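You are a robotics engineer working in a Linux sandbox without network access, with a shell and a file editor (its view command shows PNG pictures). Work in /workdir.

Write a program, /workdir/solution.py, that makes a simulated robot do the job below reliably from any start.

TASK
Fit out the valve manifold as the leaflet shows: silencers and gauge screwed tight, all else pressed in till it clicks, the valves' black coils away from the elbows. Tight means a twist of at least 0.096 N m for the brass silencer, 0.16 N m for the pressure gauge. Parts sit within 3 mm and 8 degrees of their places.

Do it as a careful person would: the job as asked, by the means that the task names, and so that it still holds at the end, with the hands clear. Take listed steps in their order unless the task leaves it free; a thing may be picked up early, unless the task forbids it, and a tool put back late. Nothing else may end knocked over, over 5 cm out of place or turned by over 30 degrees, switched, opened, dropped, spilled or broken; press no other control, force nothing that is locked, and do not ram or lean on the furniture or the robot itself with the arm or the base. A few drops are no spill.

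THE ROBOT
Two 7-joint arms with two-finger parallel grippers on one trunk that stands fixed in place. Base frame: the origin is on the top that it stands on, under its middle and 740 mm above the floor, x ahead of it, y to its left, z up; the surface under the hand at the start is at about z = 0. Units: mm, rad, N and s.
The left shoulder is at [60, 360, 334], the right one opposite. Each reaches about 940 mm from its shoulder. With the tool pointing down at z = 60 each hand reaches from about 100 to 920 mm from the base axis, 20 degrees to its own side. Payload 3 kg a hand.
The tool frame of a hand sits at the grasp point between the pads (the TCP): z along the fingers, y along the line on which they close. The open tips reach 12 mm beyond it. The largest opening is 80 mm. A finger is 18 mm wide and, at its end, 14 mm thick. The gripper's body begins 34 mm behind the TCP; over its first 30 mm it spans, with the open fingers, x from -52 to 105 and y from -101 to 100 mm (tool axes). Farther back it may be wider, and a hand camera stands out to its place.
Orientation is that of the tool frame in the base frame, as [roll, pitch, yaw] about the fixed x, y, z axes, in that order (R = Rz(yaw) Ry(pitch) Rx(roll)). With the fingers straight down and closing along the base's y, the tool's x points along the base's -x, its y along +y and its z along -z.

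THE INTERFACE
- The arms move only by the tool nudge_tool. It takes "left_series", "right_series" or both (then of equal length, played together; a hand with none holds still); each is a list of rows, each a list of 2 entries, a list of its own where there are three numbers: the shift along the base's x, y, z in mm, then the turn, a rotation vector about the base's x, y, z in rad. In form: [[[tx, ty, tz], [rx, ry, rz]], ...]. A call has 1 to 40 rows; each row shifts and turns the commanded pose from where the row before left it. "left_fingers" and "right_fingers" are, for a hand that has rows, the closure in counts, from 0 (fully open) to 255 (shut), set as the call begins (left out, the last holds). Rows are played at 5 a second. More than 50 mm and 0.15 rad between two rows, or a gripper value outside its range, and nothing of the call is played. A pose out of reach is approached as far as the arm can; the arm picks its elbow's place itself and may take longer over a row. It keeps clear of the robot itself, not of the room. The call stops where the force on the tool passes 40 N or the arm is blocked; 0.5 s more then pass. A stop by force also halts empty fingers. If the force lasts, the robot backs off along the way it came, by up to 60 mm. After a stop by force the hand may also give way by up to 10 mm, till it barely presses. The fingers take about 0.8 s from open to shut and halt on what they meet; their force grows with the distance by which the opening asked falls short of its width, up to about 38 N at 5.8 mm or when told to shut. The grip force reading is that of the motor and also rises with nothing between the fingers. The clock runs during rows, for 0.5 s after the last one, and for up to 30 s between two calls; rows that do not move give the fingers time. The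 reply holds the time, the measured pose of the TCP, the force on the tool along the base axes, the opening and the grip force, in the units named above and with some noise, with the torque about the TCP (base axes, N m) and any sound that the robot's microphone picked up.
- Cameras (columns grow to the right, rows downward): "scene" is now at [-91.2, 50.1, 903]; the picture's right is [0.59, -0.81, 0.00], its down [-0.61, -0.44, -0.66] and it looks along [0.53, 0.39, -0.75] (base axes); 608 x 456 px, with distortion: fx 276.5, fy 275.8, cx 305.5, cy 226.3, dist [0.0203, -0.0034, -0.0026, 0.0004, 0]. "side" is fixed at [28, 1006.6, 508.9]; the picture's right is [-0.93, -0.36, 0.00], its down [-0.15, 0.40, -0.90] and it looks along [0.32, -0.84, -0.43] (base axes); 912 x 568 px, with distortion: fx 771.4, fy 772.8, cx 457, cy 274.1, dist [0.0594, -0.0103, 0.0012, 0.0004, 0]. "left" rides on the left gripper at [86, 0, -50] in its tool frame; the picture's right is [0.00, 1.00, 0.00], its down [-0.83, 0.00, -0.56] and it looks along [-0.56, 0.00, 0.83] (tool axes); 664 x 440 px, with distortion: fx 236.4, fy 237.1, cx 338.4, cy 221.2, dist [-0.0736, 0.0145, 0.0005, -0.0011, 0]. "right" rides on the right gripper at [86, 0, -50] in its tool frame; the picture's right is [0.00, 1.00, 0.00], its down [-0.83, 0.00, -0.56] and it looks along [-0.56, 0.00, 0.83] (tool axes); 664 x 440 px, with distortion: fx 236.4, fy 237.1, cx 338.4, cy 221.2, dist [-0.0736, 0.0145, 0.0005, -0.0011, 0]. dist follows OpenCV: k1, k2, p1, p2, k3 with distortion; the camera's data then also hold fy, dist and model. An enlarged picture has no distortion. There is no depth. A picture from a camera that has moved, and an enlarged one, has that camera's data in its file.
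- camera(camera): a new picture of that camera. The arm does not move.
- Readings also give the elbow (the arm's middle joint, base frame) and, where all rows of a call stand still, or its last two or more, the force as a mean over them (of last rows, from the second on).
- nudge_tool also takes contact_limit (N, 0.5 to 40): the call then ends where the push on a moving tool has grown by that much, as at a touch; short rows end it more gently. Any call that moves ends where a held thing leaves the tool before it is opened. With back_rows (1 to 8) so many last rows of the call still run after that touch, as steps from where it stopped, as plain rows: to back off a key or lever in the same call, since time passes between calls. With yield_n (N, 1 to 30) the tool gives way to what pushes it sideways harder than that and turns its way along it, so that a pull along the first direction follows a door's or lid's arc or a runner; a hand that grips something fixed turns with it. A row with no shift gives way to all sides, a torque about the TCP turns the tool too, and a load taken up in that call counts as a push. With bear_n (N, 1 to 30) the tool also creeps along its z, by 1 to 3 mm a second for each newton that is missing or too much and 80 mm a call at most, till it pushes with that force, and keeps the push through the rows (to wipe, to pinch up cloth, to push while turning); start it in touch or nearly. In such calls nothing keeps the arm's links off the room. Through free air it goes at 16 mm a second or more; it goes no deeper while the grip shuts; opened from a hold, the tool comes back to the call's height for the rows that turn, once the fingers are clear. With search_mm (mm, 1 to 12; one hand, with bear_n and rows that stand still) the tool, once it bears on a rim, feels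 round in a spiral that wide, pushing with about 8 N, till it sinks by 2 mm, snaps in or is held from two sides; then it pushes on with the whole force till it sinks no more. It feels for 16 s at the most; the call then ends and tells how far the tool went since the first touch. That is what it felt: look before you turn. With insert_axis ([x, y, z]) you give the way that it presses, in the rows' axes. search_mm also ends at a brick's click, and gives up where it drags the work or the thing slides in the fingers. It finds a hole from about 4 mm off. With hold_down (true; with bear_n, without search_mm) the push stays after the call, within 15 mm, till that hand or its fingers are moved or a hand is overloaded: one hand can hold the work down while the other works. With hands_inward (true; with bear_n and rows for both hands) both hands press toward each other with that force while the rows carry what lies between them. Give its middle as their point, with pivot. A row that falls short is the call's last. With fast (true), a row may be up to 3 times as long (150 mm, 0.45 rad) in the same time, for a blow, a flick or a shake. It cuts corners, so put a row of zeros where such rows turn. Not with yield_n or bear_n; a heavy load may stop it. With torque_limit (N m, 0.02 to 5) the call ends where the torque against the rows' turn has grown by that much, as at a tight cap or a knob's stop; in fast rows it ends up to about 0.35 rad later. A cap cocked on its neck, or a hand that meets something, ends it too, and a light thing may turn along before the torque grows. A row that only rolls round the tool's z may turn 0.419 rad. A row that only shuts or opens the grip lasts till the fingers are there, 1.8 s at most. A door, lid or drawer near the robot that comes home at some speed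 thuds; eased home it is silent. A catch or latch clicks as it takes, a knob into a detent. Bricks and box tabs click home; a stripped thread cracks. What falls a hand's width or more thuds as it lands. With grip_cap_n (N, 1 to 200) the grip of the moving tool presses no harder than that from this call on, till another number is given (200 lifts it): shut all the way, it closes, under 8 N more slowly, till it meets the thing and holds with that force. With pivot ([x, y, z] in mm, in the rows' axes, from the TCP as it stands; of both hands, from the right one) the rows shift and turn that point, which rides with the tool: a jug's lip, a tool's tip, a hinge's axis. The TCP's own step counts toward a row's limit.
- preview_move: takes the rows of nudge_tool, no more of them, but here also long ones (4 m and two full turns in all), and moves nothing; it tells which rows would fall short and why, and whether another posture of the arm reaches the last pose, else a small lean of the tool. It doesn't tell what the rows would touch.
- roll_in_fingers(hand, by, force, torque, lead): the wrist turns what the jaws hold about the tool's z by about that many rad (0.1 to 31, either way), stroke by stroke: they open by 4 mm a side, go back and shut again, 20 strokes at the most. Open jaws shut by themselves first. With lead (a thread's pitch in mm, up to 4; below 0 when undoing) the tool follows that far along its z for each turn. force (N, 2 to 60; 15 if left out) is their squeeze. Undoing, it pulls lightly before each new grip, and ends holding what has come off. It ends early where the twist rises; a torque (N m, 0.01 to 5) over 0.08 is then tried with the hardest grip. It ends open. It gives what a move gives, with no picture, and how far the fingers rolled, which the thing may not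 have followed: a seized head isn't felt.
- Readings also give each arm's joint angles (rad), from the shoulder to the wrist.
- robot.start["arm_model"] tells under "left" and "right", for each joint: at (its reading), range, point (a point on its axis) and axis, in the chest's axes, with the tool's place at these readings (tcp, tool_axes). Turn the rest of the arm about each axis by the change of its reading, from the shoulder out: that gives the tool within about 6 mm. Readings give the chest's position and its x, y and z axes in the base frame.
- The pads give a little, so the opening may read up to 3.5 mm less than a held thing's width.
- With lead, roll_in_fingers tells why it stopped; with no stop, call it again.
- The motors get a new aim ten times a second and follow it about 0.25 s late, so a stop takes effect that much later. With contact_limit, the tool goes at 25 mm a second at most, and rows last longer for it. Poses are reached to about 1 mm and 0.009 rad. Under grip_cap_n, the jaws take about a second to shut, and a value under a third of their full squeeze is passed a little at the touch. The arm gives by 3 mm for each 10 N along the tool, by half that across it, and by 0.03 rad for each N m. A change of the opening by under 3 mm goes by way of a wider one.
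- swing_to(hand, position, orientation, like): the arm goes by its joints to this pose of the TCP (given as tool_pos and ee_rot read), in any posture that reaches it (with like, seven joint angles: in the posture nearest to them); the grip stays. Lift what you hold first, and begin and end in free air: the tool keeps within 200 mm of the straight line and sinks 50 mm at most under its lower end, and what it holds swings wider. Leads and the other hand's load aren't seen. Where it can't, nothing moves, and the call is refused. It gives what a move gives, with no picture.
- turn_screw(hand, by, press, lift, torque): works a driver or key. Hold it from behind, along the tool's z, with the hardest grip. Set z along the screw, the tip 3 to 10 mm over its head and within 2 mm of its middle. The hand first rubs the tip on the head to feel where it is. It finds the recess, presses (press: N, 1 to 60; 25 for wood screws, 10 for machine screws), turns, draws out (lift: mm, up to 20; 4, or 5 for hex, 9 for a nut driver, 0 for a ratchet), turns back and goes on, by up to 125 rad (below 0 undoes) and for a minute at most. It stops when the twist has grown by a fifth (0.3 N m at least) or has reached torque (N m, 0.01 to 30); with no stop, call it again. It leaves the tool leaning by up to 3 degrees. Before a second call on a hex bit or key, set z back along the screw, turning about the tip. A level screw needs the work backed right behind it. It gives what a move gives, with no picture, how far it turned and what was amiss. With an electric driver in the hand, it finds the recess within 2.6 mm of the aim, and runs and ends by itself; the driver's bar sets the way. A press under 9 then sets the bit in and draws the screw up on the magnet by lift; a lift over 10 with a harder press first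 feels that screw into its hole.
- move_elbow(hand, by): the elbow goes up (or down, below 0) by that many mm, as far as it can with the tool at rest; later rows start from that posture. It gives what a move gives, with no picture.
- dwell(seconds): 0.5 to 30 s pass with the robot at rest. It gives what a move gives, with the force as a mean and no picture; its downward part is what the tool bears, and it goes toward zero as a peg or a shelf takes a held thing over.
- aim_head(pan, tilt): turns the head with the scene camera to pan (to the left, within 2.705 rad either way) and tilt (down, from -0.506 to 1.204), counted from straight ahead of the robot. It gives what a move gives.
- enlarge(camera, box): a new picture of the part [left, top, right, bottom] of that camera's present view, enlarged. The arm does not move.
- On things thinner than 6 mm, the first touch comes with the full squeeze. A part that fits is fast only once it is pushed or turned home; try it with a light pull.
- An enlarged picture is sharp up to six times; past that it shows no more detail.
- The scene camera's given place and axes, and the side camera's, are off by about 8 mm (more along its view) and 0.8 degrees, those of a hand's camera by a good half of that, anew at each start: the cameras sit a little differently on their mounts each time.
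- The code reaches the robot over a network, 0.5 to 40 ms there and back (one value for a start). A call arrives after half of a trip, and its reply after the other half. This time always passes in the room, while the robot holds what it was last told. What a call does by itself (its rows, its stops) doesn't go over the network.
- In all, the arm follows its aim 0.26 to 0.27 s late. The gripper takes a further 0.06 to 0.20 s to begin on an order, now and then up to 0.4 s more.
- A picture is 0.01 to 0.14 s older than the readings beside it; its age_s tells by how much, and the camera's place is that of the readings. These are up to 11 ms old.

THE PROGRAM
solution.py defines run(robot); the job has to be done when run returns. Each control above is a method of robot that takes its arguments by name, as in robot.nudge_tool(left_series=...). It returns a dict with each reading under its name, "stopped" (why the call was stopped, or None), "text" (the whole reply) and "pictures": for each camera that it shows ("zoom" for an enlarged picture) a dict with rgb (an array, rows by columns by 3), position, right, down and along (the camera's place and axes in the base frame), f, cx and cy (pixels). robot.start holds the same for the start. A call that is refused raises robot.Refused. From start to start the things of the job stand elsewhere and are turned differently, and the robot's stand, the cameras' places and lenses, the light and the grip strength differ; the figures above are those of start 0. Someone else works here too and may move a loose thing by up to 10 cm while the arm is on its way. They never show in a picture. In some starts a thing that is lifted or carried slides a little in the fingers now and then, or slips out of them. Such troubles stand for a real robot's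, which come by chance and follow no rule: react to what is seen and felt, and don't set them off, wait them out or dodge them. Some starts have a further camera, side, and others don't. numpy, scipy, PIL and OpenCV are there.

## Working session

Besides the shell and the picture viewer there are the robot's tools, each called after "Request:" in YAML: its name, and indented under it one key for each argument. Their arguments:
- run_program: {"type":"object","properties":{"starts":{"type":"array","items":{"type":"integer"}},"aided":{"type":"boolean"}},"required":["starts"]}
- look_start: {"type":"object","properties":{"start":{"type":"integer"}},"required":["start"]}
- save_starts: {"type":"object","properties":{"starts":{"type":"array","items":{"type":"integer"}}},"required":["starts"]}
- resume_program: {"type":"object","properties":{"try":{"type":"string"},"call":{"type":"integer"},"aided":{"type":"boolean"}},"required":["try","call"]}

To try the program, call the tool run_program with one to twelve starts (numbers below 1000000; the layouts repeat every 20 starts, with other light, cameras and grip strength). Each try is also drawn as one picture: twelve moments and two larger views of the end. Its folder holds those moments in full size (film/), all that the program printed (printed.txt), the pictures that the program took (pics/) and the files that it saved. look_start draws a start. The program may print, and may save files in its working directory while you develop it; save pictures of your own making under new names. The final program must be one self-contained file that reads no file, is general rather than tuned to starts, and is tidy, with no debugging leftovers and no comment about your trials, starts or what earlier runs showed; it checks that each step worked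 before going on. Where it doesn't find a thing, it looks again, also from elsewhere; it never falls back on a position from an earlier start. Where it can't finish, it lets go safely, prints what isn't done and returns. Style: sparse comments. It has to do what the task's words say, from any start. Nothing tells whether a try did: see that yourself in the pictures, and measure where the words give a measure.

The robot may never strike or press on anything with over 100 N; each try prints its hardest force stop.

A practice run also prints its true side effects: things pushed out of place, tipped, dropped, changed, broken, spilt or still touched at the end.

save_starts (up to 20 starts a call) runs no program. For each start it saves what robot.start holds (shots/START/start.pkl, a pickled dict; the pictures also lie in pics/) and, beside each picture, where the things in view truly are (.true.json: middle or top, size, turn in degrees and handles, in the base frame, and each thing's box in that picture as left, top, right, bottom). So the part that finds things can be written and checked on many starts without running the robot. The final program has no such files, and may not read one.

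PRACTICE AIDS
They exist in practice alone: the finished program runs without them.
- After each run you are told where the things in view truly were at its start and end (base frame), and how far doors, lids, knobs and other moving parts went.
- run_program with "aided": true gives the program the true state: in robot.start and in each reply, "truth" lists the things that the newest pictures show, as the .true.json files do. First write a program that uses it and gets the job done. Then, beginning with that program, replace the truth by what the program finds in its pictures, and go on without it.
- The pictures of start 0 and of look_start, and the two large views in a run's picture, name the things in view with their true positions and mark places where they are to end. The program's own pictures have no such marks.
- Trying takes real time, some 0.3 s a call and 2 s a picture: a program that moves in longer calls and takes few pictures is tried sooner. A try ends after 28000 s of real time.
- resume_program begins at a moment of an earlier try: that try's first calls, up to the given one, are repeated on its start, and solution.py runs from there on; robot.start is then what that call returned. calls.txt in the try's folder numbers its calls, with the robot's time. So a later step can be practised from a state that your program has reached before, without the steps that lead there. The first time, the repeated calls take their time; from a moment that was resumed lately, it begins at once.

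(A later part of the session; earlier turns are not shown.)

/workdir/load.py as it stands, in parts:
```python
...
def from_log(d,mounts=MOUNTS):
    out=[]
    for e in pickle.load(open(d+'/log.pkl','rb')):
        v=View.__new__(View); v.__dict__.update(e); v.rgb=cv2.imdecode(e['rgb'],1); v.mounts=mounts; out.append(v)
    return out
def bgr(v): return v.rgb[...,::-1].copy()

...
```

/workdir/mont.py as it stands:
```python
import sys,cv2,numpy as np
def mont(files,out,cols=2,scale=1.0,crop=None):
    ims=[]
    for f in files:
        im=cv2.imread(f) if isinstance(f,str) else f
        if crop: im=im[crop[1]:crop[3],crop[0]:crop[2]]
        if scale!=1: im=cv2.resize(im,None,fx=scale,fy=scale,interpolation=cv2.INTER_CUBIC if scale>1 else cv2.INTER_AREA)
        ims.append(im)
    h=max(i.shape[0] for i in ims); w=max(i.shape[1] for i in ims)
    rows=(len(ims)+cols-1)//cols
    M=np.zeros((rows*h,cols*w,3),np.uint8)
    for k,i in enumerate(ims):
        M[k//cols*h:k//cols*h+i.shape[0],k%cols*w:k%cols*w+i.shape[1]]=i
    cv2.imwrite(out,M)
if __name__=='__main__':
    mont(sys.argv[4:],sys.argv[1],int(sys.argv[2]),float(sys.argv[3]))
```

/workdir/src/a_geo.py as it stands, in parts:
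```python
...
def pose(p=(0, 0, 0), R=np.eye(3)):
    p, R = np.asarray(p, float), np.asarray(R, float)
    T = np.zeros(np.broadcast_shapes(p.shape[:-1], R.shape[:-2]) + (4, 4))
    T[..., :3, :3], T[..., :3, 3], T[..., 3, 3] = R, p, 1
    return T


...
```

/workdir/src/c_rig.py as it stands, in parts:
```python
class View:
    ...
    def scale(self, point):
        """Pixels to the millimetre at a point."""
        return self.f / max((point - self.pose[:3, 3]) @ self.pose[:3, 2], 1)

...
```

```bash
cd /workdir && cat src/c_rig.py src/d_things.py
```

```text
class View:
    """An enlarged picture of a hand camera."""

    def __init__(self, picture, hand, tool, opening, mounts):
        self.rgb, self.hand, self.tool, self.opening = picture["rgb"], hand, tool, opening
        self.f, self.centre = picture["f"], np.array([picture["cx"], picture["cy"]])
        self.size = np.array(self.rgb.shape[1::-1])
        self.mounts = mounts

    @property
    def pose(self):
        return self.tool @ self.mounts[self.hand]

    def smooth(self):
        return cv2.GaussianBlur(self.rgb.astype(np.float32), (0, 0), 0.8)

    def scale(self, point):
        """Pixels to the millimetre at a point."""
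        return self.f / max((point - self.pose[:3, 3]) @ self.pose[:3, 2], 1)

    def project(self, points, T=None):
        T = self.pose if T is None else T
        local = (points - T[:3, 3]) @ T[:3, :3]
        return local[..., :2] / np.maximum(local[..., 2:], 1) * self.f + self.centre

    def rays(self, pixels, T=None):
        T = self.pose if T is None else T
        flat = (pixels - self.centre) / self.f
        return flat @ T[:3, :2].T + T[:3, 2]

    def on_plane(self, pixels, z, T=None):
        T = self.pose if T is None else T
        rays = self.rays(pixels, T)
        return T[:3, 3] + rays * (z - T[2, 3]) / np.minimum(rays[..., 2:], -1e-3)

    def shows(self, pixels, border=0):
        return ((pixels >= border) & (pixels <= self.size - 1 - border)).all(-1)


class Rig:
    """The robot with its readings, its pictures and its ways round what stands on the bench."""

    MAST = np.linspace([20, 0, 0], [-100, 0, 900], 12)
    SIDE_LIMIT = -505

    def __init__(self, robot):
        self.robot, self.state = robot, robot.start
        chest = np.array(robot.start["chest position"])
        self.arms = {h: Arm(robot.start["arm_model"][h], chest) for h in HANDS}
        self.mounts = {h: CAMERA for h in HANDS}
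        self.loads = {h: np.zeros((0, 3)) for h in HANDS}
        self.obstacles = None

    def call(self, name, **arguments):
        try:
            reply = getattr(self.robot, name)(**arguments)
        except self.robot.Refused as refusal:
            raise Trouble(f"{name} was refused: {refusal}") from refusal
        TRUTH[0] = reply.get("truth")  # DEV
        if "left_tool_pos" in reply:
            self.state = reply
        return reply

    def tool(self, hand):
        return pose(self.state[hand + "_tool_pos"],
                    Rotation.from_euler("xyz", self.state[hand + "_ee_rot"]).as_matrix())

    def joints(self, hand):
        return np.array(self.state[hand + "_joint angles"])

    def opening(self, hand):
        return self.state[hand + "_opening"]

    def force(self, hand):
        return np.array(self.state[hand + "_contact_force"])

    # ---- room for the arms

    def clearance(self, hand, q, other_q=None, hands_meet=False):
        """Free millimetres round the arm, beyond the margins, for each of the postures q."""
        arm = self.arms[hand]
        centres, tools = arm.body(q)
        skin = np.vstack([PALM_SKIN, box_skin(fingers(self.opening(hand)), 25), self.loads[hand]])
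        points = apply(tools, skin)
        moving = LINK >= 2
        balls, radii = centres[:, moving], RADIUS[moving]
        gaps = [arm.self_clearance(centres, tools) - 32,
                points[..., 2].min(1) - 12,
                (balls[..., 2] - radii).min(1) - 30,
                (balls[..., 1] - radii).min(1) - self.SIDE_LIMIT,
                self.obstacles.query(points, distance_upper_bound=60)[0].min(1) - 12,
                (self.obstacles.query(balls, distance_upper_bound=150)[0] - radii).min(1) - 15]
        other_q = self.joints(OTHER[hand]) if other_q is None else other_q
        others, other_tool = (a[0] for a in self.arms[OTHER[hand]].body(other_q[None]))
        others, other_radii = np.vstack([others, self.MAST]), np.r_[RADIUS, np.full(len(self.MAST), 70)]
        gaps.append((np.linalg.norm(balls[:, :, None] - others, axis=3)
                     - radii[:, None] - other_radii).min((1, 2)) - 15)
        gaps.append((np.linalg.norm(points[:, :, None] - others, axis=3) - other_radii).min((1, 2)) - 10)
        boxes = np.vstack([PALM, fingers(self.opening(OTHER[hand])), [[[-35, -35, -20], [35, 35, 45]]]])
        local = inverse(other_tool)
        gaps.append((box_distance(apply(local, balls)[:, :, None], boxes) - radii).min(1) - 15)
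        if not hands_meet:
            gaps.append(box_distance(apply(local, points), boxes) - 15)
        return np.min(gaps, 0)

    def route(self, hand, goal):
        """Postures that lead to the goal through free air."""
        arm, start = self.arms[hand], self.joints(hand)
        ends = np.minimum(self.clearance(hand, np.array([start, goal])) - 2, 0)

        def passable(a, b):
            q = np.linspace(a, b, int(np.abs(b - a).max() / 0.035) + 3)
            away = np.abs(q[:, None] - [start, goal]).max(2)
            need = np.minimum(ends + 150 * away, 8).min(1)
            return all((self.clearance(hand, q[k::4]) >= need[k::4]).all() for k in (2, 0, 1, 3)
                       if len(q) > k)

        if passable(start, goal):
            return [goal]
        lifts = [(q, up * Z + out * unit((arm.tcp(q)[0, :3, 3] - arm.shoulder) * [1, 1, 0]))
                 for q in (start, goal) for up, out in ((40, 0), (100, 0), (200, 0), (20, 70), (80, 120))]
        q, _ = arm.solve(np.array([shifted(arm.tcp(q)[0], by) for q, by in lifts]),
                         np.array([q for q, _ in lifts]), 20)
        nodes, known = np.vstack([start, goal, q[self.clearance(hand, q) > 5]]), {}
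        for spread in (0.2, 0.35, 0.5, 0.7):
            q = start + RNG.random((60, 1)) * (goal - start) + RNG.normal(0, spread, (60, 7))
            q[:, 1] -= RNG.random(60) * 0.4
            q = np.clip(q, arm.low + 0.22, arm.high - 0.22)
            nodes = np.vstack([nodes, q[self.clearance(hand, q) > 20][:25]])
            cost = np.linalg.norm(nodes[:, None] - nodes, axis=2) + 0.4
            for _ in range(60):
                for (i, j), free in known.items():
                    cost[i, j] = cost[j, i] = cost[i, j] if free else 0
                before = dijkstra(cost, indices=1, return_predecessors=True)[1]
                if before[0] < 0:
                    break
                path = [0]
                while path[-1] != 1:
                    path.append(before[path[-1]])
                for edge in zip(path, path[1:]):
                    if edge not in known:
                        known[edge] = passable(*nodes[list(edge)])
                    if not known[edge]:
                        break
                else:
                    return list(nodes[path[1:]])
        raise Trouble("no free way for the arm")

    def travel(self, hand, goal, T=None):
        """Brings the arm to the posture goal, whose tool pose is T."""
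        for q in self.route(hand, goal):
            aim = T if T is not None and np.allclose(q, goal) else self.arms[hand].tcp(q)[0]
            reply = self.call("swing_to", hand=hand, position=aim[:3, 3].tolist(), like=q.tolist(),
                              orientation=Rotation.from_matrix(aim[:3, :3]).as_euler("xyz").tolist())
            dev = self.joints(hand) - q  # DEV
            if np.abs(dev).max() > 0.15: print("  swing dev", hand, q.round(2), dev.round(2))  # DEV
            if reply["stopped"]:
                raise Trouble(reply["stopped"])

    def choose(self, hand, poses, costs=0, margin=5):
        """The handiest free posture for one of the tool poses: its index and joint angles."""
        arm = self.arms[hand]
        index, q = arm.postures(poses)
        if len(q):
            cost = (arm.awkwardness(q) + 0.35 * np.linalg.norm(q - self.joints(hand), axis=1)
                    + np.broadcast_to(costs, len(poses))[index])
            order = np.argsort(cost)
            for batch in np.array_split(order, len(order) // 24 + 1):
                free = batch[self.clearance(hand, q[batch]) > margin]
                if len(free):
                    return index[free[0]], q[free[0]]
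        raise Trouble("no free posture")

    # ---- short straight moves

    def nudge(self, hand, step, speed=30, rest=0, **options):
        """Shifts and turns the tool by step, at speed mm a row, and then rests for some rows."""
        step = np.r_[step, np.zeros(6 - len(step))]
        n = int(np.ceil(max(np.linalg.norm(step[:3]) / speed, np.linalg.norm(step[3:]) / 0.12, 1e-6)))
        n = min(n, 40 - rest)
        rows = [(step / n).reshape(2, 3).tolist()] * n + [[[0, 0, 0], [0, 0, 0]]] * rest
        return self.call("nudge_tool", **{hand + "_series": rows}, **options)

    # ---- pictures

    def picture(self, hand, point, width):
        """An enlarged picture that is about width mm wide round a point."""
        lens = self.robot.start["pictures"][hand]
        size = np.array(lens["rgb"].shape[1::-1])
        local = apply(inverse(self.tool(hand) @ self.mounts[hand]), np.array([point], float))[0]
        flat = local[:2] / local[2]
        r2 = flat @ flat
        middle = flat * (1 + lens["dist"][0] * r2 + lens["dist"][1] * r2 ** 2) * lens["f"]
        half = size / 2 * np.clip(width * lens["f"] / local[2] / size[0], 1 / 6, 1)
        middle = np.clip(middle + [lens["cx"], lens["cy"]], half, size - half)
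        return self.enlarge(hand, np.r_[middle - half, middle + half])

    def enlarge(self, hand, box):
        box = np.round(box).astype(int).tolist()
        zoom = self.call("enlarge", camera=hand, box=box)["pictures"]["zoom"]
        view = View(zoom, hand, self.tool(hand), self.opening(hand), self.mounts)
        keep(view, TAG[0], q=[self.joints(h) for h in HANDS], time=self.state["time"], truth=TRUTH[0])  # DEV
        return view

    def viewpoints(self, point, eyes):
        """Tool poses that put the camera at one of the eyes and see the point past the fingers."""
        turns = np.array([pointing_down(yaw) @ turn(Y, pitch) @ turn(X, roll)
                          for yaw in range(0, 360, 30) for pitch in (-25, 0, 25) for roll in (-25, 0, 25)])
        eyes, turns = np.repeat(eyes, len(turns), 0), np.tile(turns, (len(eyes), 1, 1))
        sight = ((point - eyes)[:, None] @ turns @ CAMERA[:3, :3])[:, 0]
        across, below = np.degrees(np.arctan2(sight[:, :2].T, sight[:, 2]))
        good = (np.abs(across) < 24) & (below > -24) & (below < 5)
        poses = pose(eyes - turns @ CAMERA[:3, 3], turns)
        return poses[good], (1.5 * (1 + turns[:, 2, 2]) + np.abs(across) / 60)[good]

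    def look(self, hand, point, eyes, width):
        poses, costs = self.viewpoints(point, np.atleast_2d(eyes))
        if not len(poses):
            raise Trouble("no way to look there")
        i, q = self.choose(hand, poses, costs, margin=12)
        self.travel(hand, q, poses[i])
        return self.picture(hand, point, width)


    def sweep(self, hand, eye):
        """Four pictures that cover the bench under a camera at the eye."""
        turns = np.array([pointing_down(yaw) @ turn(Y, pitch) for yaw in (0, 180, 30, -30, 90, -90)
                          for pitch in (30, 15)])
        poses = pose(eye - turns @ CAMERA[:3, 3], turns)
        i, q = self.choose(hand, poses, np.repeat([0, 0, 1, 1, 3, 3], 2) + np.tile([0, 1], 6), margin=12)
        self.travel(hand, q, poses[i])
        height, width = self.robot.start["pictures"][hand]["rgb"].shape[:2]
        return [self.enlarge(hand, np.array([left, top, left + 0.37, top + 0.37]) * ([width, height] * 2))
                for left in (0.14, 0.49) for top in (0.02, 0.36)]


# ---------------------------------------------------------------- the things of the job

PLATE_HEIGHT = 26.0
STATIONS = (63, 27, -9, -45)
HOLES = np.array([[x, y, 0] for y in STATIONS for x in (-34, -1, 29)]
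                 + [[-26, 109, 0], [26, 109, 0], [0, -103, 0]], float)
BORES = np.array([4.2, 4.7, 3.2] * 4 + [5.1, 5.1, 6.7])
CHAMFER = [1.0, 1.2]


def ring(radius, z, n=24):
    angles = np.arange(n) * 2 * np.pi / n
    return np.c_[radius * np.cos(angles), radius * np.sin(angles), np.full(n, float(z))]


def rod(radius, low, high, bevels=(0, 0), n=24):
    return np.unique(np.vstack([ring(radius - bevels[0], low, n), ring(radius, low + bevels[0], n),
                                ring(radius, high - bevels[1], n), ring(radius - bevels[1], high, n)]), axis=0)


def block(low, high, bevel=0.0):
    return np.unique([corner for axis in np.eye(3) for corner in itertools.product(
        *zip(low + bevel * (1 - axis), high - bevel * (1 - axis)))], axis=0)


class Solid:
    """Convex pieces, each of one material, in the thing's own frame."""

    def __init__(self, *pieces):
        self.materials = np.array([material for material, _ in pieces])
        self.corners = [corners for _, corners in pieces]
        self.planes = [np.unique(ConvexHull(c).equations.round(5), axis=0) for c in self.corners]

    def depths(self, eyes, rays):
        """How many ray lengths ahead each piece is met."""
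        met = []
        for planes in self.planes:
            slope = rays @ planes[:, :3].T + 1e-12
            t = -(eyes @ planes[:, :3].T + planes[:, 3]) / slope
            enter, leave = np.where(slope < 0, t, -np.inf).max(-1), np.where(slope > 0, t, np.inf).min(-1)
            met.append(np.where((enter < leave) & (leave > 0), enter, np.inf))
        return np.array(met)


def sample(image, pixels):
    flat = pixels.reshape(len(pixels), -1, 2).astype(np.float32)
    values = cv2.remap(image, flat, None, cv2.INTER_LINEAR, borderMode=cv2.BORDER_REPLICATE)
    return values.reshape(pixels.shape[:-1] + image.shape[2:])


def depths(solid, T, view, pixels):
    camera = inverse(T) @ view.pose
    return solid.depths(camera[:3, 3], view.rays(pixels, camera))


def outline(solid, T, view, others=(), spacing=5):
    """Points on the visible rims of a solid, their outward normals in the picture, and their pieces."""
    points, normals, pieces = [], [], []
    for k, corners in enumerate(solid.corners):
        pixels = view.project(apply(T, corners))
        hull = cv2.convexHull(pixels.astype(np.float32), returnPoints=False)[:, 0]
        hull = np.r_[hull, hull[0]]
        edges = np.diff(pixels[hull], axis=0)
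        way = np.r_[0, np.cumsum(np.linalg.norm(edges, axis=1))]
        at = np.arange(spacing / 2, min(way[-1], 1500 * spacing), spacing)
        points.append(np.transpose([np.interp(at, way, c) for c in corners[hull].T]))
        normals.append(unit(edges[np.searchsorted(way, at) - 1])[:, ::-1] * [1, -1])
        pieces.append(np.full(len(at), k))
    points, normals, pieces = np.vstack(points), np.vstack(normals), np.concatenate(pieces)
    pixels = view.project(apply(T, points))
    both = np.array([pixels - normals, pixels + 1.5 * normals])
    inner, outer = np.moveaxis(depths(solid, T, view, both), 1, 0)
    near = inner[pieces, np.arange(len(pieces))]
    alike = np.isfinite(outer.min(0)) & (solid.materials[outer.argmin(0)] == solid.materials[pieces])
    shown = view.shows(pixels, 4) & np.isfinite(near) & (near <= inner.min(0) + 0.05) & ~alike
    for other, U in others:
        shown &= depths(other, U, view, both).min((0, 1)) > near - 2
    return points[shown], normals[shown], pieces[shown]


def find_edges(view, pixels, normals, reach):
    """Where, along each normal and within about reach pixels, the colour changes, and how surely."""
    steps = np.arange(-2 * reach - 2, 2 * reach + 2.1, 0.5)
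    profile = np.log(sample(view.smooth, pixels[:, None] + steps[:, None] * normals[:, None]) + 14)
    light = profile.mean(2, keepdims=True)
    change = np.linalg.norm(np.gradient(profile - 0.72 * light, axis=1), axis=2) * 2
    merit = change * np.exp(-0.5 * (steps / reach) ** 2)
    peak = (change >= np.roll(change, 1, 1)) & (change > np.roll(change, -1, 1))
    k = np.clip((merit * peak).argmax(1), 1, len(steps) - 2)
    a, b, c = (change[np.arange(len(k)), k + i] for i in (-1, 0, 1))
    offsets = steps[k] + np.clip(0.25 * (a - c) / np.minimum(a - 2 * b + c, -1e-6), -0.5, 0.5)
    return offsets, np.clip((b - 0.008) / 0.03, 0, 1) * (np.abs(offsets) < 2 * reach)
```

```bash
cd /workdir && cat src/e_cal.py devlib.py m6.py m7.py load.py
```

```text
# ---------------------------------------------------------------- the manifold and the cameras' mounts

def hole_spots(view, z):
    """Pixels at the middles of round dark spots on light metal."""
    grey = cv2.GaussianBlur(view.rgb.astype(np.float32).mean(2), (0, 0), 1)
    scale = view.f / np.linalg.norm(view.on_plane(view.size / 2, z) - view.pose[:3, 3])
    around = cv2.morphologyEx(grey, cv2.MORPH_CLOSE, np.ones((int(scale * 20) | 1,) * 2, np.uint8))
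    _, _, stats, middles = cv2.connectedComponentsWithStats(
        ((grey < 0.75 * around) & (around > 60)).astype(np.uint8))
    area = stats[:, 4] / scale ** 2
    return middles[(area > 12) & (area < 260) & (stats[:, 4] > 0.55 * stats[:, 2] * stats[:, 3])]


def find_manifold(views):
    """The manifold's rough pose from pictures taken at one place, or None."""
    spots = np.vstack([v.on_plane(hole_spots(v, PLATE_HEIGHT), PLATE_HEIGHT) for v in views]) @ [1, 1j, 0]
    pattern = HOLES[:, :2] @ [1, 1j]
    best, found = 13.5, None
    for i, j in ((0, 11), (2, 9), (1, 14), (10, 12)):
        turns = (spots[:, None] - spots) / (pattern[j] - pattern[i])
        for b, a in np.argwhere(np.abs(np.abs(turns) - 1) < 0.04):
            misses = np.abs(((pattern - pattern[i]) * turns[b, a] + spots[a])[:, None] - spots).min(1)
            score = np.clip(2 - misses / 2, 0, 1).sum()
            if score > best:
                middle = spots[a] - pattern[i] * turns[b, a]
                best, found = score, pose([middle.real, middle.imag, PLATE_HEIGHT],
                                          turn(Z, np.angle(turns[b, a], deg=True)))
    return found


def rough_holes(view, plate):
    """Rows of hole number and pixel, from the dark spots."""
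    pixels = hole_spots(view, plate[2, 3])
    if not len(pixels):
        return np.zeros((0, 3))
    offsets = view.on_plane(pixels, plate[2, 3]) - apply(plate, HOLES)[:, None]
    near = offsets[np.linalg.norm(offsets, axis=2) < 15]
    if not len(near):
        return np.zeros((0, 3))
    shift = near[(np.linalg.norm(near[:, None] - near, axis=2) < 3).sum(1).argmax()]
    hole, spot = np.nonzero(np.linalg.norm(offsets - shift, axis=2) < 3)
    return np.c_[hole, pixels[spot]]


def exact_holes(view, plate):
    """Rows of hole number and pixel, from both rims of each hole's chamfer."""
    grey = np.sqrt(cv2.GaussianBlur(view.rgb.astype(np.float32).mean(2), (0, 0), 0.9))
    slopes = np.dstack([cv2.Sobel(grey, -1, 1, 0), cv2.Sobel(grey, -1, 0, 1)])
    grid = np.stack(np.meshgrid(*[np.linspace(-1, 1, 17)] * 2), -1).reshape(-1, 1, 2)
    rows = []
    for i, (hole, bore) in enumerate(zip(HOLES, BORES)):
        rims = view.project(apply(plate, hole + np.array([ring(bore + CHAMFER[0], 0, 40),
                                                          ring(bore, -CHAMFER[1], 40)])))
        if not view.shows(rims, 10).all():
            continue
        normals = unit(np.roll(rims, 1, 1) - np.roll(rims, -1, 1))[..., ::-1].reshape(-1, 2) * [1, -1]
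        shift = np.zeros(2)
        for reach in (6, 1):
            tried = shift + grid * reach
            across = (sample(slopes, rims.reshape(-1, 2) + tried) * normals).sum(-1)
            shift = tried[np.sqrt(np.abs(across)).sum(1).argmax(), 0]
        rows.append([i, *(view.project(apply(plate, hole[None]))[0] + shift)])
    return np.reshape(rows, (-1, 3))


def calibrate(views, plate, mounts):
    """Corrects the mounts; gives the manifold's pose and what is left of the error in mm."""
    def unpack(x):
        return ({h: stepped(CAMERA, x[6 * i:6 * i + 6]) for i, h in enumerate(HANDS)},
                pose(x[12:15], turn(Z, x[15])))

    def misses(x):
        errors, T = unpack(x)
        holes = apply(T, HOLES)
        parts = [(v.on_plane(s[:, 1:], x[14], v.tool @ errors[v.hand]) - holes[s[:, 0].astype(int)])[:, :2]
                 for v, s in zip(views, seen)]
        return np.r_[np.vstack(parts).ravel(), x[:12] * np.tile(np.repeat([0.05, 20], 3), 2),
                     x[14] - PLATE_HEIGHT]

    x = np.r_[np.zeros(12), plate[:3, 3], np.degrees(rotvec(plate[:3, :3])[2])]
    for find, scatter in ((rough_holes, 0.5), (exact_holes, 0.3), (exact_holes, 0.3)):
        seen = [find(v, plate) for v in views]
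        fit = least_squares(misses, x, x_scale="jac", loss="soft_l1", f_scale=scatter)
        x = fit.x
        errors, plate = unpack(x)
        mounts.update(errors)
    return plate, np.percentile(np.abs(fit.fun), 80)
import pickle,time,json
np.set_printoptions(precision=2,suppress=True,linewidth=200)
LOG=[]; TAG=["-"]; TRUTH=[None]
def keep(v,tag,**k):
    d={a:b for a,b in v.__dict__.items() if a in('rgb','hand','tool','opening','given','f','centre','size')}
    d['rgb']=cv2.imencode('.png',d['rgb'])[1]; d.update(tag=tag,**k); LOG.append(d); return v
def save(): pickle.dump(LOG,open('log.pkl','wb'))
def rough_world(x0):
    y,t=np.meshgrid(np.arange(-600,700,10.),np.linspace(0,1,35))
    leaf=np.stack([x0+t*195,y,t*265],-1).reshape(-1,3)
    x,y=np.meshgrid(np.arange(100,620,10.),np.arange(-500,900,10.))
    y2,z=np.meshgrid(np.arange(-600,900,10.),np.arange(265,900,10.))
    return cKDTree(np.vstack([leaf,np.stack([x,y,65+0*x],-1).reshape(-1,3),np.stack([x0+220+0*z,y2,z],-1).reshape(-1,3)]))
def begin(rig):
    for h in HANDS:
        p=rig.tool(h)[:3,3]; rig.nudge(h,[0,0,360-p[2]]); 
    for h,p in(('right',[400,-250,380]),('left',[400,450,380])):
        T=pose(p,pointing_down(0)); i,q=rig.choose(h,T[None]); rig.travel(h,q,T)
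def park(rig,h):
    T=pose([400,-280 if h=='right' else 450,380],pointing_down(0)); i,q=rig.choose(h,T[None]); rig.travel(h,q,T)
MAN={0:(295,300),1:(245,150),2:(245,150),3:(295,150),4:(245,150),5:(245,150),6:(295,200),7:(295,200),8:(245,250),9:(295,200),10:(245,150),11:(295,250),12:(245,350),13:(245,150),14:(295,150),15:(245,200),16:(245,150),17:(295,150),18:(245,150),19:(245,250)}
LX=[435.0,413.6,496.3,536.5,512.0,454.5,359.7,451.1,441.6,377.6,543.1,457.5,326.3,523.1,515.4,413.7,330.0,530.8,534.2,435.5]
LY=[518,525.1,452.8,307.9,434.7,406.6,396.3,497.9,505.7,496.1,395.2,528.6,473,309.4,338.4,523.9,420.7,305.8,428,511.4]
def which(robot): return int(np.argmin(np.hypot(np.array(LX)-robot.start['left_tool_pos'][0],np.array(LY)-robot.start['left_tool_pos'][1])))
def rough2(M):
    t=rough_world(M[0]+225).data
    return cKDTree(np.vstack([t,box_skin([[[M[0]-400,M[1]+345,60],[M[0]+230,M[1]+700,110]]],10)]))
def start_world():
    return cKDTree(box_skin([[[100,-600,0],[480,900,120]],[[480,-600,0],[700,900,200]],[[600,-600,0],[700,900,270]],[[690,-600,0],[700,900,900]]],12))
def park(rig,h):
    Ts=np.array([pose([400,-280 if h=='right' else 620,400],pointing_down(y)) for y in(0,45,-45)]); i,q=rig.choose(h,Ts); rig.travel(h,q,Ts[i])
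def run(robot):
  try:
    t0=time.time(); rig=Rig(robot); rig.obstacles=start_world()
    for h in HANDS: rig.nudge(h,[0,0,370-rig.tool(h)[2,3]])
    park(rig,'left'); TAG[0]='sweep'; plate=None
    for x,y in((450,-200),(390,0),(450,180),(360,300)):
        vs=rig.sweep('right',np.array([x,y,370.])); p=find_manifold(vs); plate=plate if p is None else p
    print('rough',plate[:3,3],round(time.time()-t0))
    M=plate[:3,3]; views=[]
    for h in HANDS[::-1]:
        if h=='left':
            park(rig,'right'); TAG[0]='sweep'
            for x,y in((450,M[1]+350),(390,M[1]+230)): rig.sweep('left',np.array([x,y,370.]))
        TAG[0]='cal'
        for k,yaw in enumerate((0,90,180,270,45)):
            turns=np.array([pointing_down(yaw+d)@turn(Y,p)@turn(X,r) for d in(0,20,-20,40,-40) for p in(0,15,30) for r in(0,15,-15)])
            sight=turns@(CAMERA[:3,2]-0.2*CAMERA[:3,1])
            poses=pose(M-(230,290)[k%2]*unit(sight)-turns@CAMERA[:3,3],turns)
            costs=np.repeat([0,.5,.5,1,1],9)+np.abs(np.degrees(np.arccos(-unit(sight)[:,2]))-22)/10
            try:
                i,q=rig.choose(h,poses,costs,margin=12); rig.travel(h,q,poses[i])
            except Trouble as e: print('FAIL',h,yaw,e); continue
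            views+=[rig.picture(h,apply(plate,np.array([[0,y,0.]]))[0],135) for y in(80,-65)]
    plate,err=calibrate(views,plate,rig.mounts)
    print('plate',plate[:3,3],np.degrees(rotvec(plate[:3,:3])[2]).round(2),err.round(3),round(time.time()-t0),rig.state['time'])
  finally: save()
def start_world():
    return cKDTree(box_skin([[[100,-600,0],[480,900,60]],[[480,-600,0],[700,900,100]],[[600,-600,0],[700,900,270]],[[690,-600,0],[700,900,900]]],12))
def park(rig,h):
    Ts=np.array([pose([400,-280 if h=='right' else 620,400],pointing_down(y)) for y in(0,45,-45)]); i,q=rig.choose(h,Ts); rig.travel(h,q,Ts[i])
def counts(w): return int(round(255*(1-w/80)))
def run(robot):
  try:
    t0=time.time(); rig=Rig(robot); rig.obstacles=start_world(); h='right'
    M=np.array([MAN[which(robot)][0]+5,MAN[which(robot)][1],26.])
    tr=[t for t in robot.start['truth']]
    for k in HANDS: rig.nudge(k,[0,0,370-rig.tool(k)[2,3]])
    park(rig,'left')
    def st(tag,T=None):
        r=rig.state; print(tag,r['time'],rig.tool(h)[:3,3] if T is None else difference(T,rig.tool(h))*[1,1,1,57,57,57],rig.force(h),r[h+'_wrist_torque'],rig.opening(h),r[h+'_gripper_force'],r['stopped'],[(k,v) for k,v in r.items() if k not in robot.start and k!='text' and 'mean' not in k and 'allow' not in k])
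    def go(p,yaws):
        Ts=np.array([pose(p,pointing_down(y)) for y in yaws]); i,q=rig.choose(h,Ts,margin=-5); rig.travel(h,q,Ts[i]); return Ts[i]
    def fingers_(w): rig.nudge(h,[0,0,0],rest=0,**{h+'_fingers':counts(w)})
    def down(T,limit=8):
        rig.nudge(h,difference(rig.tool(h),T),contact_limit=limit); st('down',T)
        rig.nudge(h,difference(rig.tool(h),T)); st('corr',T)
    def see(p):
        TAG[0]='x'; rig.picture(h,p,110); print([(t['name'],t['centre'],t.get('yaw'),t.get('tilt')) for t in TRUTH[0] if np.linalg.norm(np.array(t['centre'])-p)<40])
    jobs=[('brass silencer',[-26,109],9,31,18,0.96),('pressure gauge',[0,-103],9,26,42,1.6),('blue valve',[-1,63],12,24,18,0),('elbow connector',[-34,63],14,18,14,0),('stop plug',[-34,-9],12,18,14,0)]
    for n,hole,stem,gz,w,tq in jobs:
        c=[t for t in tr if t['name']==n and not t.get('tilt')]
        if not c: print('no',n); continue
        t=min(c,key=lambda t:t['centre'][1] if 'elbow' in n else -t['centre'][1]); print('==',n,t['centre'],t['yaw'])
        foot=t['centre'][2]-t['size'][2]/2; p=np.array([*t['centre'][:2],foot+stem+gz]); off=0
        yaws=[0,45,-45,90]; 
        if 'valve' in n or 'elbow' in n: yaws=[t['yaw']+90,t['yaw']-90]
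        if 'elbow' in n: p+=turn(Z,t['yaw']+90)@[3,0,0]
        fingers_(w+16); T=go(p+[0,0,70],yaws); st('over',T); T=shifted(T,[0,0,-70]); down(T)
        fingers_(0); st('shut',T); G=rig.tool(h)
        rig.nudge(h,[0,0,70],rest=2); st('up'); see(rig.tool(h)[:3,3])
        q=M+[hole[0]+15*('valve' in n),hole[1],gz+stem+4]
        if not tq and 'plug' not in n: yaws=[np.degrees(np.arctan2(-G[1,0],-G[0,0]))-t['yaw']-90]
        T=go(q+[0,0,50],yaws); T=shifted(T,[0,0,-50]); down(T)
        r=rig.nudge(h,[0,0,0],rest=10,bear_n=8 if tq else 25,search_mm=4); st('search',T); print(r['text'][:420] if n=='brass silencer' else r['text'].split('time:')[0])
        if tq:
            for k in range(3):
                r=rig.call('roll_in_fingers',hand=h,by=20,force=15,torque=tq*0.125,lead=1.0); st('roll',T); print(r['text'].split('time:')[0]); see(rig.tool(h)[:3,3])
                if 'twist' in r['text']: break
        else:
            r=rig.nudge(h,[0,0,2],rest=4,speed=1); st('pull',T)
        fingers_(w+8); rig.nudge(h,[0,0,60]); see(q-[0,0,30])
  finally: save()
import glob,json,cv2,pickle,sys,time
for f in sorted(glob.glob('/workdir/src/*.py')):
    exec(compile(open(f).read(),f,'exec'))
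np.set_printoptions(precision=2,suppress=True,linewidth=200)
from mont import mont
MOUNTS={h:CAMERA for h in HANDS}
def from_pics(d,hands,mounts=MOUNTS):
    out=[]
    for f,h in zip(sorted(glob.glob(d+'/pics/*_zoom.png')),hands):
        p=json.load(open(f[:-3]+'json')); p['rgb']=cv2.imread(f)[...,::-1].copy()
        v=View(p,h,None,80,mounts); v.tool=pose(p['position'],Rotation.from_matrix(np.array([p['right'],p['down'],p['along']]).T).as_matrix())@inverse(CAMERA); out.append(v)
    return out
def from_log(d,mounts=MOUNTS):
    out=[]
    for e in pickle.load(open(d+'/log.pkl','rb')):
        v=View.__new__(View); v.__dict__.update(e); v.rgb=cv2.imdecode(e['rgb'],1); v.mounts=mounts; out.append(v)
    return out
def bgr(v): return v.rgb[...,::-1].copy()

def draw(im,v,solid,T,others=(),col=(0,255,0)):
    p,n,m=outline(solid,T,v,others,3)
    for x,y in v.project(apply(T,p)): cv2.circle(im,(int(x*16),int(y*16)),10,col,-1,cv2.LINE_AA,4)
    return im
def crop(im,v,p,mm,size=300):
    c=v.project(np.array(p,float)); s=v.f/np.linalg.norm(v.pose[:3,3]-p)*mm/size
    return cv2.warpAffine(im,np.array([[s,0,c[0]-s*size/2],[0,s,c[1]-s*size/2]]),(size,size),flags=cv2.INTER_LINEAR|cv2.WARP_INVERSE_MAP)
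```

```bash
cd /workdir && cat dump.py raw.py mont.py shape2.py; python dump.py 2>&1 | head -80; ls runs
```

```text
import json,glob,pickle
for s in range(20):
    d=pickle.load(open(f'shots/{s}/start.pkl','rb'))
    seen={}
    for f in glob.glob(f'shots/{s}/pics/*.true.json'):
        for t in json.load(open(f))['things']:
            seen[(t['name'],tuple(t.get('centre',[0,0,0])))]=t
    print('==',s,d['left_tool_pos'],d['right_tool_pos'],d['head pan, tilt'])
    sh={'blanking module':'blank','brass silencer':'sil','elbow connector':'elb','pressure gauge':'gauge','stop plug':'plug','fitting holder':'FH','valve holder':'VH','blue valve':'blue','green valve':'green','orange valve':'orange'}
    print('; '.join(f"{sh.get(k[0],k[0])} {','.join(str(int(x)) for x in k[1])} y{t.get('yaw',999):.0f}"+(f" T{t['tilt']}" if t.get('tilt') else '') for k,t in sorted(seen.items()) if k[0] not in('ball bearing','output flange','pin carrier')))
    for k,t in seen.items():
        if 'yaw' not in t and s==1: print(t)
import pickle,cv2,numpy as np
MAN={0:(295,300),1:(245,150),2:(245,150),3:(295,150),4:(245,150),5:(245,150),6:(295,200),7:(295,200),8:(245,250),9:(295,200),10:(245,150),11:(295,250),12:(245,350),13:(245,150),14:(295,150),15:(245,200),16:(245,150),17:(295,150),18:(245,150),19:(245,250)}
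def start(s): return pickle.load(open(f'/workdir/shots/{s}/start.pkl','rb'))
def proj(P,X):
    v=(X-P['position'])@np.array([P['right'],P['down'],P['along']]).T
    x,y=v[...,0]/np.maximum(v[...,2],1),v[...,1]/np.maximum(v[...,2],1); r2=x*x+y*y; k1,k2,p1,p2,_=P['dist']
    k=1+k1*r2+k2*r2*r2
    return np.stack([P['cx']+P['f']*(x*k+2*p1*x*y+p2*(r2+2*x*x)),P['cy']+P['fy']*(y*k+p1*(r2+2*y*y)+2*p2*x*y)],-1)
import sys,cv2,numpy as np
def mont(files,out,cols=2,scale=1.0,crop=None):
    ims=[]
    for f in files:
        im=cv2.imread(f) if isinstance(f,str) else f
        if crop: im=im[crop[1]:crop[3],crop[0]:crop[2]]
        if scale!=1: im=cv2.resize(im,None,fx=scale,fy=scale,interpolation=cv2.INTER_CUBIC if scale>1 else cv2.INTER_AREA)
        ims.append(im)
    h=max(i.shape[0] for i in ims); w=max(i.shape[1] for i in ims)
    rows=(len(ims)+cols-1)//cols
    M=np.zeros((rows*h,cols*w,3),np.uint8)
    for k,i in enumerate(ims):
        M[k//cols*h:k//cols*h+i.shape[0],k%cols*w:k%cols*w+i.shape[1]]=i
    cv2.imwrite(out,M)
if __name__=='__main__':
    mont(sys.argv[4:],sys.argv[1],int(sys.argv[2]),float(sys.argv[3]))
from shape import *
J['elbow'][1][6]=13.5; J['elbow'][1][9]=16
J['valve'][2].append((tuple(range(47,len(V))),at([376,332,9],114,[15,0,15],turn(X,float(sys.argv[1])))))
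PL=[(Solid(('m',block(A([-48,-130,-26]),A([48,130,0])))),pose([250,150,26])),(Solid(('h',block(A([-42,-108,0]),A([42,108,20])))),pose([410,34,0])),(Solid(('h',block(A([-42,-108,0]),A([42,108,20])))),pose([405,275,0]))]
ims=[]
for n,(b,p0,L) in J.items():
    p=np.array(p0,float); Ts=[T for _,T in L]; nv=sum(len(k) for k,_ in L); off=np.zeros((nv,2))
    for reach in(1.2,0.8,0.5,0.4,0.3,0.3):
        obs=[]; S=b(p)
        for j,(ks,_) in enumerate(L):
            for k in ks:
                v=V[k]; P,N,pc=outline(S,Ts[j],v,PL if k<47 else [],4); sc=v.scale(Ts[j][:3,3])
                px=v.project(apply(Ts[j],P))+off[len(obs)]*sc; d,w=find_edges(v,px,N,reach*sc)
                obs.append((j,v,px+d[:,None]*N,w,pc,sc,N))
        def f(x):
            S=b(x[:len(p)]); U=[stepped(T,x[len(p)+6*j:][:6]) for j,T in enumerate(Ts)]; o=x[-2*nv:].reshape(-1,2); r=[]
            for i,(j,v,e,w,pc,sc,N) in enumerate(obs):
                for k in np.unique(pc):
                    c=v.project(apply(U[j],S.corners[k]))+o[i]*sc; m=pc==k
                    r.append(((N[m]@c.T).max(1)-(N[m]*e[m]).sum(1))/sc*w[m])
            return np.concatenate(r+[o.ravel()*1.0,(x[:len(p)]-p0)*0.15,x[len(p):-2*nv]*0.05])
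        s=least_squares(f,np.r_[p,np.zeros(6*len(Ts)),off.ravel()],x_scale='jac',loss='cauchy',f_scale=reach/3,max_nfev=8); x=s.x
        Ts=[stepped(T,x[len(p)+6*j:][:6]) for j,T in enumerate(Ts)]; p=x[:len(p)]; off=x[-2*nv:].reshape(-1,2)
    print(n,p,np.median(np.abs(s.fun)).round(3),off.std().round(2))
    for T,(ks,_) in zip(Ts,L):
        print('   ',T[:3,3],T[:3,2],'low',min(apply(T,c)[:,2].min() for c in b(p).corners).round(2))
        for k in ks[:3]: ims.append(crop(draw(bgr(V[k]),V[k],b(p),T),V[k],apply(T,A([[14*(n in('valve','blank')),0,10.]]))[0],75,220))
mont(ims,'v/a.png',6)
== 0 [435.0, 518.0, 353.0] [484.3, 28.1, 335.5] [0.628, 0.85]
blank 455,347,23 y-90; blue 377,404,27 y-97; sil 345,141,23 y146; sil 360,360,23 y-62; elb 390,317,19 y-170; elb 392,135,7 y-29 T90; elb 583,49,19 y160; FH 449,173,10 y-81; green 275,502,27 y175; orange 455,503,35 y-90; gauge 403,47,22 y-3; plug 342,530,17 y-6; VH 455,425,10 y-90
== 1 [413.6, 525.1, 263.5] [550.6, 100.7, 318.3] [0.204, 1.028]
blank 328,218,15 y-75; blue 257,374,27 y-43; sil 338,100,23 y23; sil 473,-118,23 y-9; elb 316,324,19 y1; elb 331,161,19 y71; elb 459,-50,7 y32 T69; FH 405,25,10 y-90; green 386,424,27 y64; leaflet 574,150,133 y-90; orange 540,420,27 y130; gauge 350,-69,22 y-105; plug 341,20,17 y20; third main switch 571,542,8 y999; VH 405,275,10 y-90
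{'name': 'third main switch', 'centre': [571.0, 542.0, 8.0], 'handles': [[576.0, 542.0, 8.0]], 'moves': 'turns', 'axis': [-1.0, 0.0, 0.0], 'pivot': [564.0, 542.0, 8.0], 'now': 90.0, 'shut_open': [0.0, 90.0], 'box': [344, 253, 354, 258]}
== 2 [496.3, 452.8, 264.5] [598.9, -2.2, 330.2] [0.265, 1.093]
blank 328,169,15 y-105 T180; blue 373,436,27 y48; sil 346,-50,9 y122 T90; sil 409,-122,23 y-94; elb 291,-123,19 y56; elb 337,257,7 y43 T90; elb 498,-115,19 y-13; FH 410,34,10 y-90; green 405,301,35 y-90; leaflet 572,190,133 y-92; orange 308,374,27 y-4; gauge 313,4,21 y-59 T90; plug 317,105,7 y-83 T86; third main switch 571,542,8 y999; VH 405,275,10 y-90
== 3 [536.5, 307.9, 250.7] [573.4, -213.6, 288.1] [0.527, 0.983]
blank 383,197,15 y-168; blue 459,246,35 y-90; sil 381,69,23 y58; sil 488,-139,23 y172; elb 254,-77,19 y-104; elb 357,-82,19 y50; elb 551,-106,19 y-160; green 455,435,27 y-74; leaflet 624,-390,133 y-90; leaflet 624,150,133 y-90; orange 376,332,9 y24 T90; gauge 422,-113,22 y35; plug 341,-29,17 y86; VH 459,272,10 y-90
== 4 [512.0, 434.7, 304.2] [631.7, -49.6, 329.2] [0.576, 1.004]
blank 430,434,15 y48; blue 316,195,27 y-15; sil 332,129,23 y12; sil 371,150,9 y53 T90; elb 196,-39,19 y71; elb 296,-14,19 y-11; elb 326,33,19 y32; FH 405,25,10 y-90; green 279,321,27 y-118; leaflet 568,163,133 y-91; orange 268,392,27 y-134; gauge 459,-133,22 y-3; plug 332,-50,17 y114; third main switch 571,542,8 y999; VH 405,275,10 y-90
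== 5 [454.5, 406.6, 316.9] [484.4, -25.3, 311.1] [0.272, 1.07]
blank 248,-57,15 y97; blue 399,252,35 y-93; sil 354,-135,23 y-104; sil 430,3,35 y-90; elb 310,226,19 y-63; elb 318,60,7 y-122 T90; elb 324,31,10 y23 T90; FH 405,25,10 y-90; green 456,433,27 y-120; leaflet 574,150,133 y-90; orange 369,385,35 y142; gauge 436,-122,21 y3 T90; plug 316,304,17 y-67; third main switch 570,543,8 y999; VH 400,278,10 y-93
== 6 [359.7, 396.3, 292.5] [623.8, 16.3, 267.6] [0.414, 1.054]
blank 362,335,15 y68; blue 304,468,27 y-25; sil 358,162,23 y-32; sil 416,-93,23 y-30; elb 362,102,19 y-46; elb 364,214,19 y150; elb 477,105,25 y-90; FH 455,75,10 y-90; green 464,338,35 y-94; leaflet 624,200,133 y-90; orange 367,412,27 y31; gauge 364,3,22 y-32; plug 270,44,17 y111; VH 462,312,10 y-94
== 7 [451.1, 497.9, 303.5] [548.8, 110.7, 335.2] [0.485, 1.087]
blank 464,259,23 y-88; blue 462,311,35 y-88; sil 368,101,23 y119; sil 378,194,23 y-130; elb 225,47,19 y-124; elb 383,33,19 y148; elb 384,322,19 y-159; FH 455,75,10 y-90; green 283,410,27 y142; leaflet 624,200,133 y-90; orange 357,380,27 y-97; gauge 397,-23,22 y-127; plug 378,245,7 y-82 T86; third main switch 621,592,8 y999; VH 461,337,10 y-88
== 8 [441.6, 505.7, 306.5] [625.4, 25.6, 309.5] [0.311, 1.052]
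blank 257,58,15 y-82; blue 332,285,9 y-88 T90; sil 331,80,23 y70; sil 345,216,9 y24 T90; elb 334,412,19 y7; elb 432,103,25 y94 T5; elb 488,-6,19 y-176; FH 405,125,10 y-90; green 422,528,27 y57; leaflet 574,250,133 y-90; orange 515,519,27 y-44; gauge 405,43,33 y-90; plug 308,13,17 y82; third main switch 571,642,8 y999; VH 405,375,10 y-90
== 9 [377.6, 496.1, 251.7] [621.8, 44.0, 279.8] [0.264, 1.021]
blank 248,429,15 y-93; blue 455,299,35 y-90; sil 374,113,23 y27; sil 429,-78,23 y91; elb 300,-6,19 y-88; elb 377,302,19 y-106; elb 559,-73,19 y-24; FH 455,75,10 y-90; green 571,467,27 y120; leaflet 609,203,133 y-90; orange 417,481,27 y-63; gauge 371,204,17 y-49 T57; plug 388,375,17 y156; third main switch 621,592,8 y999; VH 455,325,10 y-90
== 10 [543.1, 395.2, 280.2] [566.8, -29.3, 345.3] [0.311, 1.107]
blank 301,385,15 y49; blue 326,217,27 y23; sil 306,2,23 y60; sil 346,25,23 y174; elb 295,-80,19 y53; elb 329,95,19 y103; elb 518,-75,19 y113; FH 402,19,10 y-89; green 319,313,27 y-124; leaflet 572,174,133 y-89; orange 205,349,27 y127; gauge 404,-63,33 y-89; plug 483,-149,17 y118; third main switch 570,543,8 y999; VH 405,275,10 y-90
== 11 [457.5, 528.6, 262.6] [562.6, 23.9, 298.4] [0.457, 1.016]
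blank 455,297,23 y-90; blue 399,538,27 y-54; sil 384,146,23 y-94; sil 391,96,23 y-18; elb 382,229,19 y-6; elb 382,267,19 y94; elb 460,530,19 y69; FH 455,125,10 y-90; green 381,366,27 y9; leaflet 624,250,133 y-90; orange 288,521,27 y-159; gauge 372,3,22 y142; plug 503,-7,17 y69; third main switch 621,642,8 y999; VH 455,375,10 y-90
== 12 [326.3, 473.0, 297.1] [611.2, 5.3, 313.2] [0.517, 1.021]
blank 404,501,23 y-91; blue 330,434,27 y-107; sil 321,175,23 y-85; sil 355,83,23 y93; elb 267,174,19 y13; elb 320,300,19 y-149; elb 461,293,7 y146 T69; green 196,587,27 y-103; leaflet 574,-190,133 y-90; leaflet 574,350,133 y-90; orange 434,632,27 y-158; gauge 412,102,22 y71; plug 440,349,12 y-15 T58; VH 405,475,10 y-90
== 13 [523.1, 309.4, 307.3] [638.1, -150.3, 314.7] [0.288, 1.068]
blank 399,192,23 y-93; blue 402,244,35 y-93; sil 336,-49,23 y-147; sil 380,3,35 y-90; elb 330,85,19 y-177; elb 345,133,7 y113 T90; elb 530,-99,19 y-29; green 324,8,27 y39; leaflet 566,156,133 y-90; leaflet 574,-390,133 y-90; orange 326,381,9 y132 T90; gauge 330,-102,22 y78; plug 328,196,17 y39; third main switch 570,543,8 y999; VH 403,270,10 y-93
== 14 [515.4, 338.4, 279.5] [532.6, -107.2, 337.2] [0.377, 1.082]
blank 478,427,15 y115; blue 389,137,20 y0 T86; sil 377,44,23 y-58; sil 512,-119,23 y-73; elb 224,-3,19 y-115; elb 328,-40,19 y27; elb 369,72,7 y16 T90; green 258,330,27 y19; leaflet 625,155,133 y-91; orange 292,443,27 y79; gauge 455,-57,33 y-90; plug 378,235,17 y26; third main switch 621,542,8 y999; VH 455,275,10 y-90
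== 15 [413.7, 523.9, 353.0] [485.0, -6.9, 346.9] [0.278, 1.056]
blank 307,403,15 y-39; blue 312,480,27 y10; sil 386,-105,23 y104; sil 438,-72,23 y-84; elb 270,4,19 y-28; elb 312,273,19 y-160; elb 325,335,19 y44; FH 405,75,10 y-90; green 330,150,27 y-8; leaflet 569,155,133 y-89; orange 511,459,27 y170; gauge 324,-59,22 y20; plug 222,20,17 y18; third main switch 571,592,8 y999
== 16 [330.0, 420.7, 333.8] [484.7, 21.0, 327.0] [0.354, 1.051]
blank 332,96,15 y-20; blue 262,353,27 y-34; sil 320,-17,23 y29; sil 493,-104,23 y-159; elb 154,139,19 y-98; elb 315,218,19 y67; elb 453,-35,19 y-107; FH 405,25,10 y-90; green 529,421,27 y79; leaflet 574,150,133 y-90; orange 306,418,27 y-106; gauge 352,-75,22 y-108; plug 189,309,17 y-92; VH 405,275,10 y-90
== 17 [530.8, 305.8, 304.5] [465.0, -137.4, 266.9] [0.244, 1.042]
blank 442,425,15 y-118; blue 309,360,27 y-147; sil 384,-119,23 y-128; sil 389,61,23 y0; elb 281,-100,19 y59; elb 377,144,19 y-140; elb 526,-143,19 y-35; FH 455,25,10 y-90; green 387,220,9 y-36 T90; leaflet 623,157,133 y-91; orange 533,437,27 y72; gauge 455,-113,22 y-47; plug 366,104,17 y147
== 18 [534.2, 428.0, 298.7] [483.6, -38.8, 271.3] [0.169, 1.026]
blank 405,197,23 y-90; blue 272,380,27 y147; sil 314,154,23 y-179; sil 391,-155,23 y19; elb 322,-82,19 y-46; elb 324,171,7 y53 T90; elb 414,-82,19 y169; FH 407,36,10 y-95; green 495,412,27 y27; leaflet 574,150,133 y-90; orange 316,305,27 y174; gauge 347,55,22 y-33; plug 506,-112,17 y38; third main switch 570,543,8 y999
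== 19 [435.5, 511.4, 325.0] [646.5, 56.1, 277.0] [0.417, 1.035]
blank 403,292,23 y-95; blue 408,343,35 y-95; sil 314,206,23 y99; sil 469,-34,23 y-176; elb 328,302,19 y171; elb 358,230,19 y148; elb 453,57,19 y-93; FH 405,125,10 y-90; green 265,441,27 y-71; leaflet 574,250,133 y-90; orange 376,531,27 y38; gauge 337,32,22 y2; plug 349,-26,17 y-166; third main switch 571,642,8 y999; VH 410,369,10 y-95
002_start0
003_start0
004_start0
005_start0
006_start2
007_start1
007_start3
008_start0
008_start12
008_start13
008_start14
008_start2
008_start5
008_start8
008_start9
009_start1
010_start1
011_start1
011_start2
```

View /workdir/start0/pics/000_scene.png

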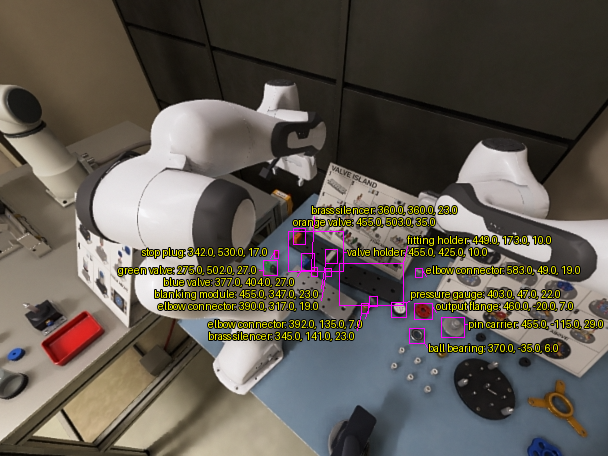

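```bash
cd /workdir && cat > p0.py <<'E'
from load import *
s=sys.argv[1]
V=from_log(f'runs/008_start{s}')
S=[v for v in V if v.tag=='sweep']
print(len(V),len(S),S[0].rgb.shape,S[0].f,S[0].pose[:3,3],S[0].scale(np.array([450,-200,0])))
mont([bgr(v) for v in S[int(sys.argv[2]):int(sys.argv[3])]],'v/a.png',3,0.75)
print(S[5].truth[:3])
E
python p0.py 2 4 16
```

```text
44 24 (441, 664, 3) 566.6 [ 449.86 -200.73  370.34] 1.6193299270416694
[{'name': 'blue valve', 'centre': [373.0, 436.0, 27.0], 'size': [18.0, 56.0, 54.0], 'yaw': 48.0, 'tilt': 0, 'foot_top_z': [0.0, 54.0]}, {'name': 'orange valve', 'centre': [308.0, 374.0, 27.0], 'size': [18.0, 56.0, 54.0], 'yaw': -4.0, 'tilt': 0, 'foot_top_z': [0.0, 54.0]}, {'name': 'green valve', 'centre': [405.0, 301.0, 35.0], 'size': [18.0, 56.0, 54.0], 'yaw': -90.0, 'tilt': 0, 'foot_top_z': [8.0, 62.0]}]
```

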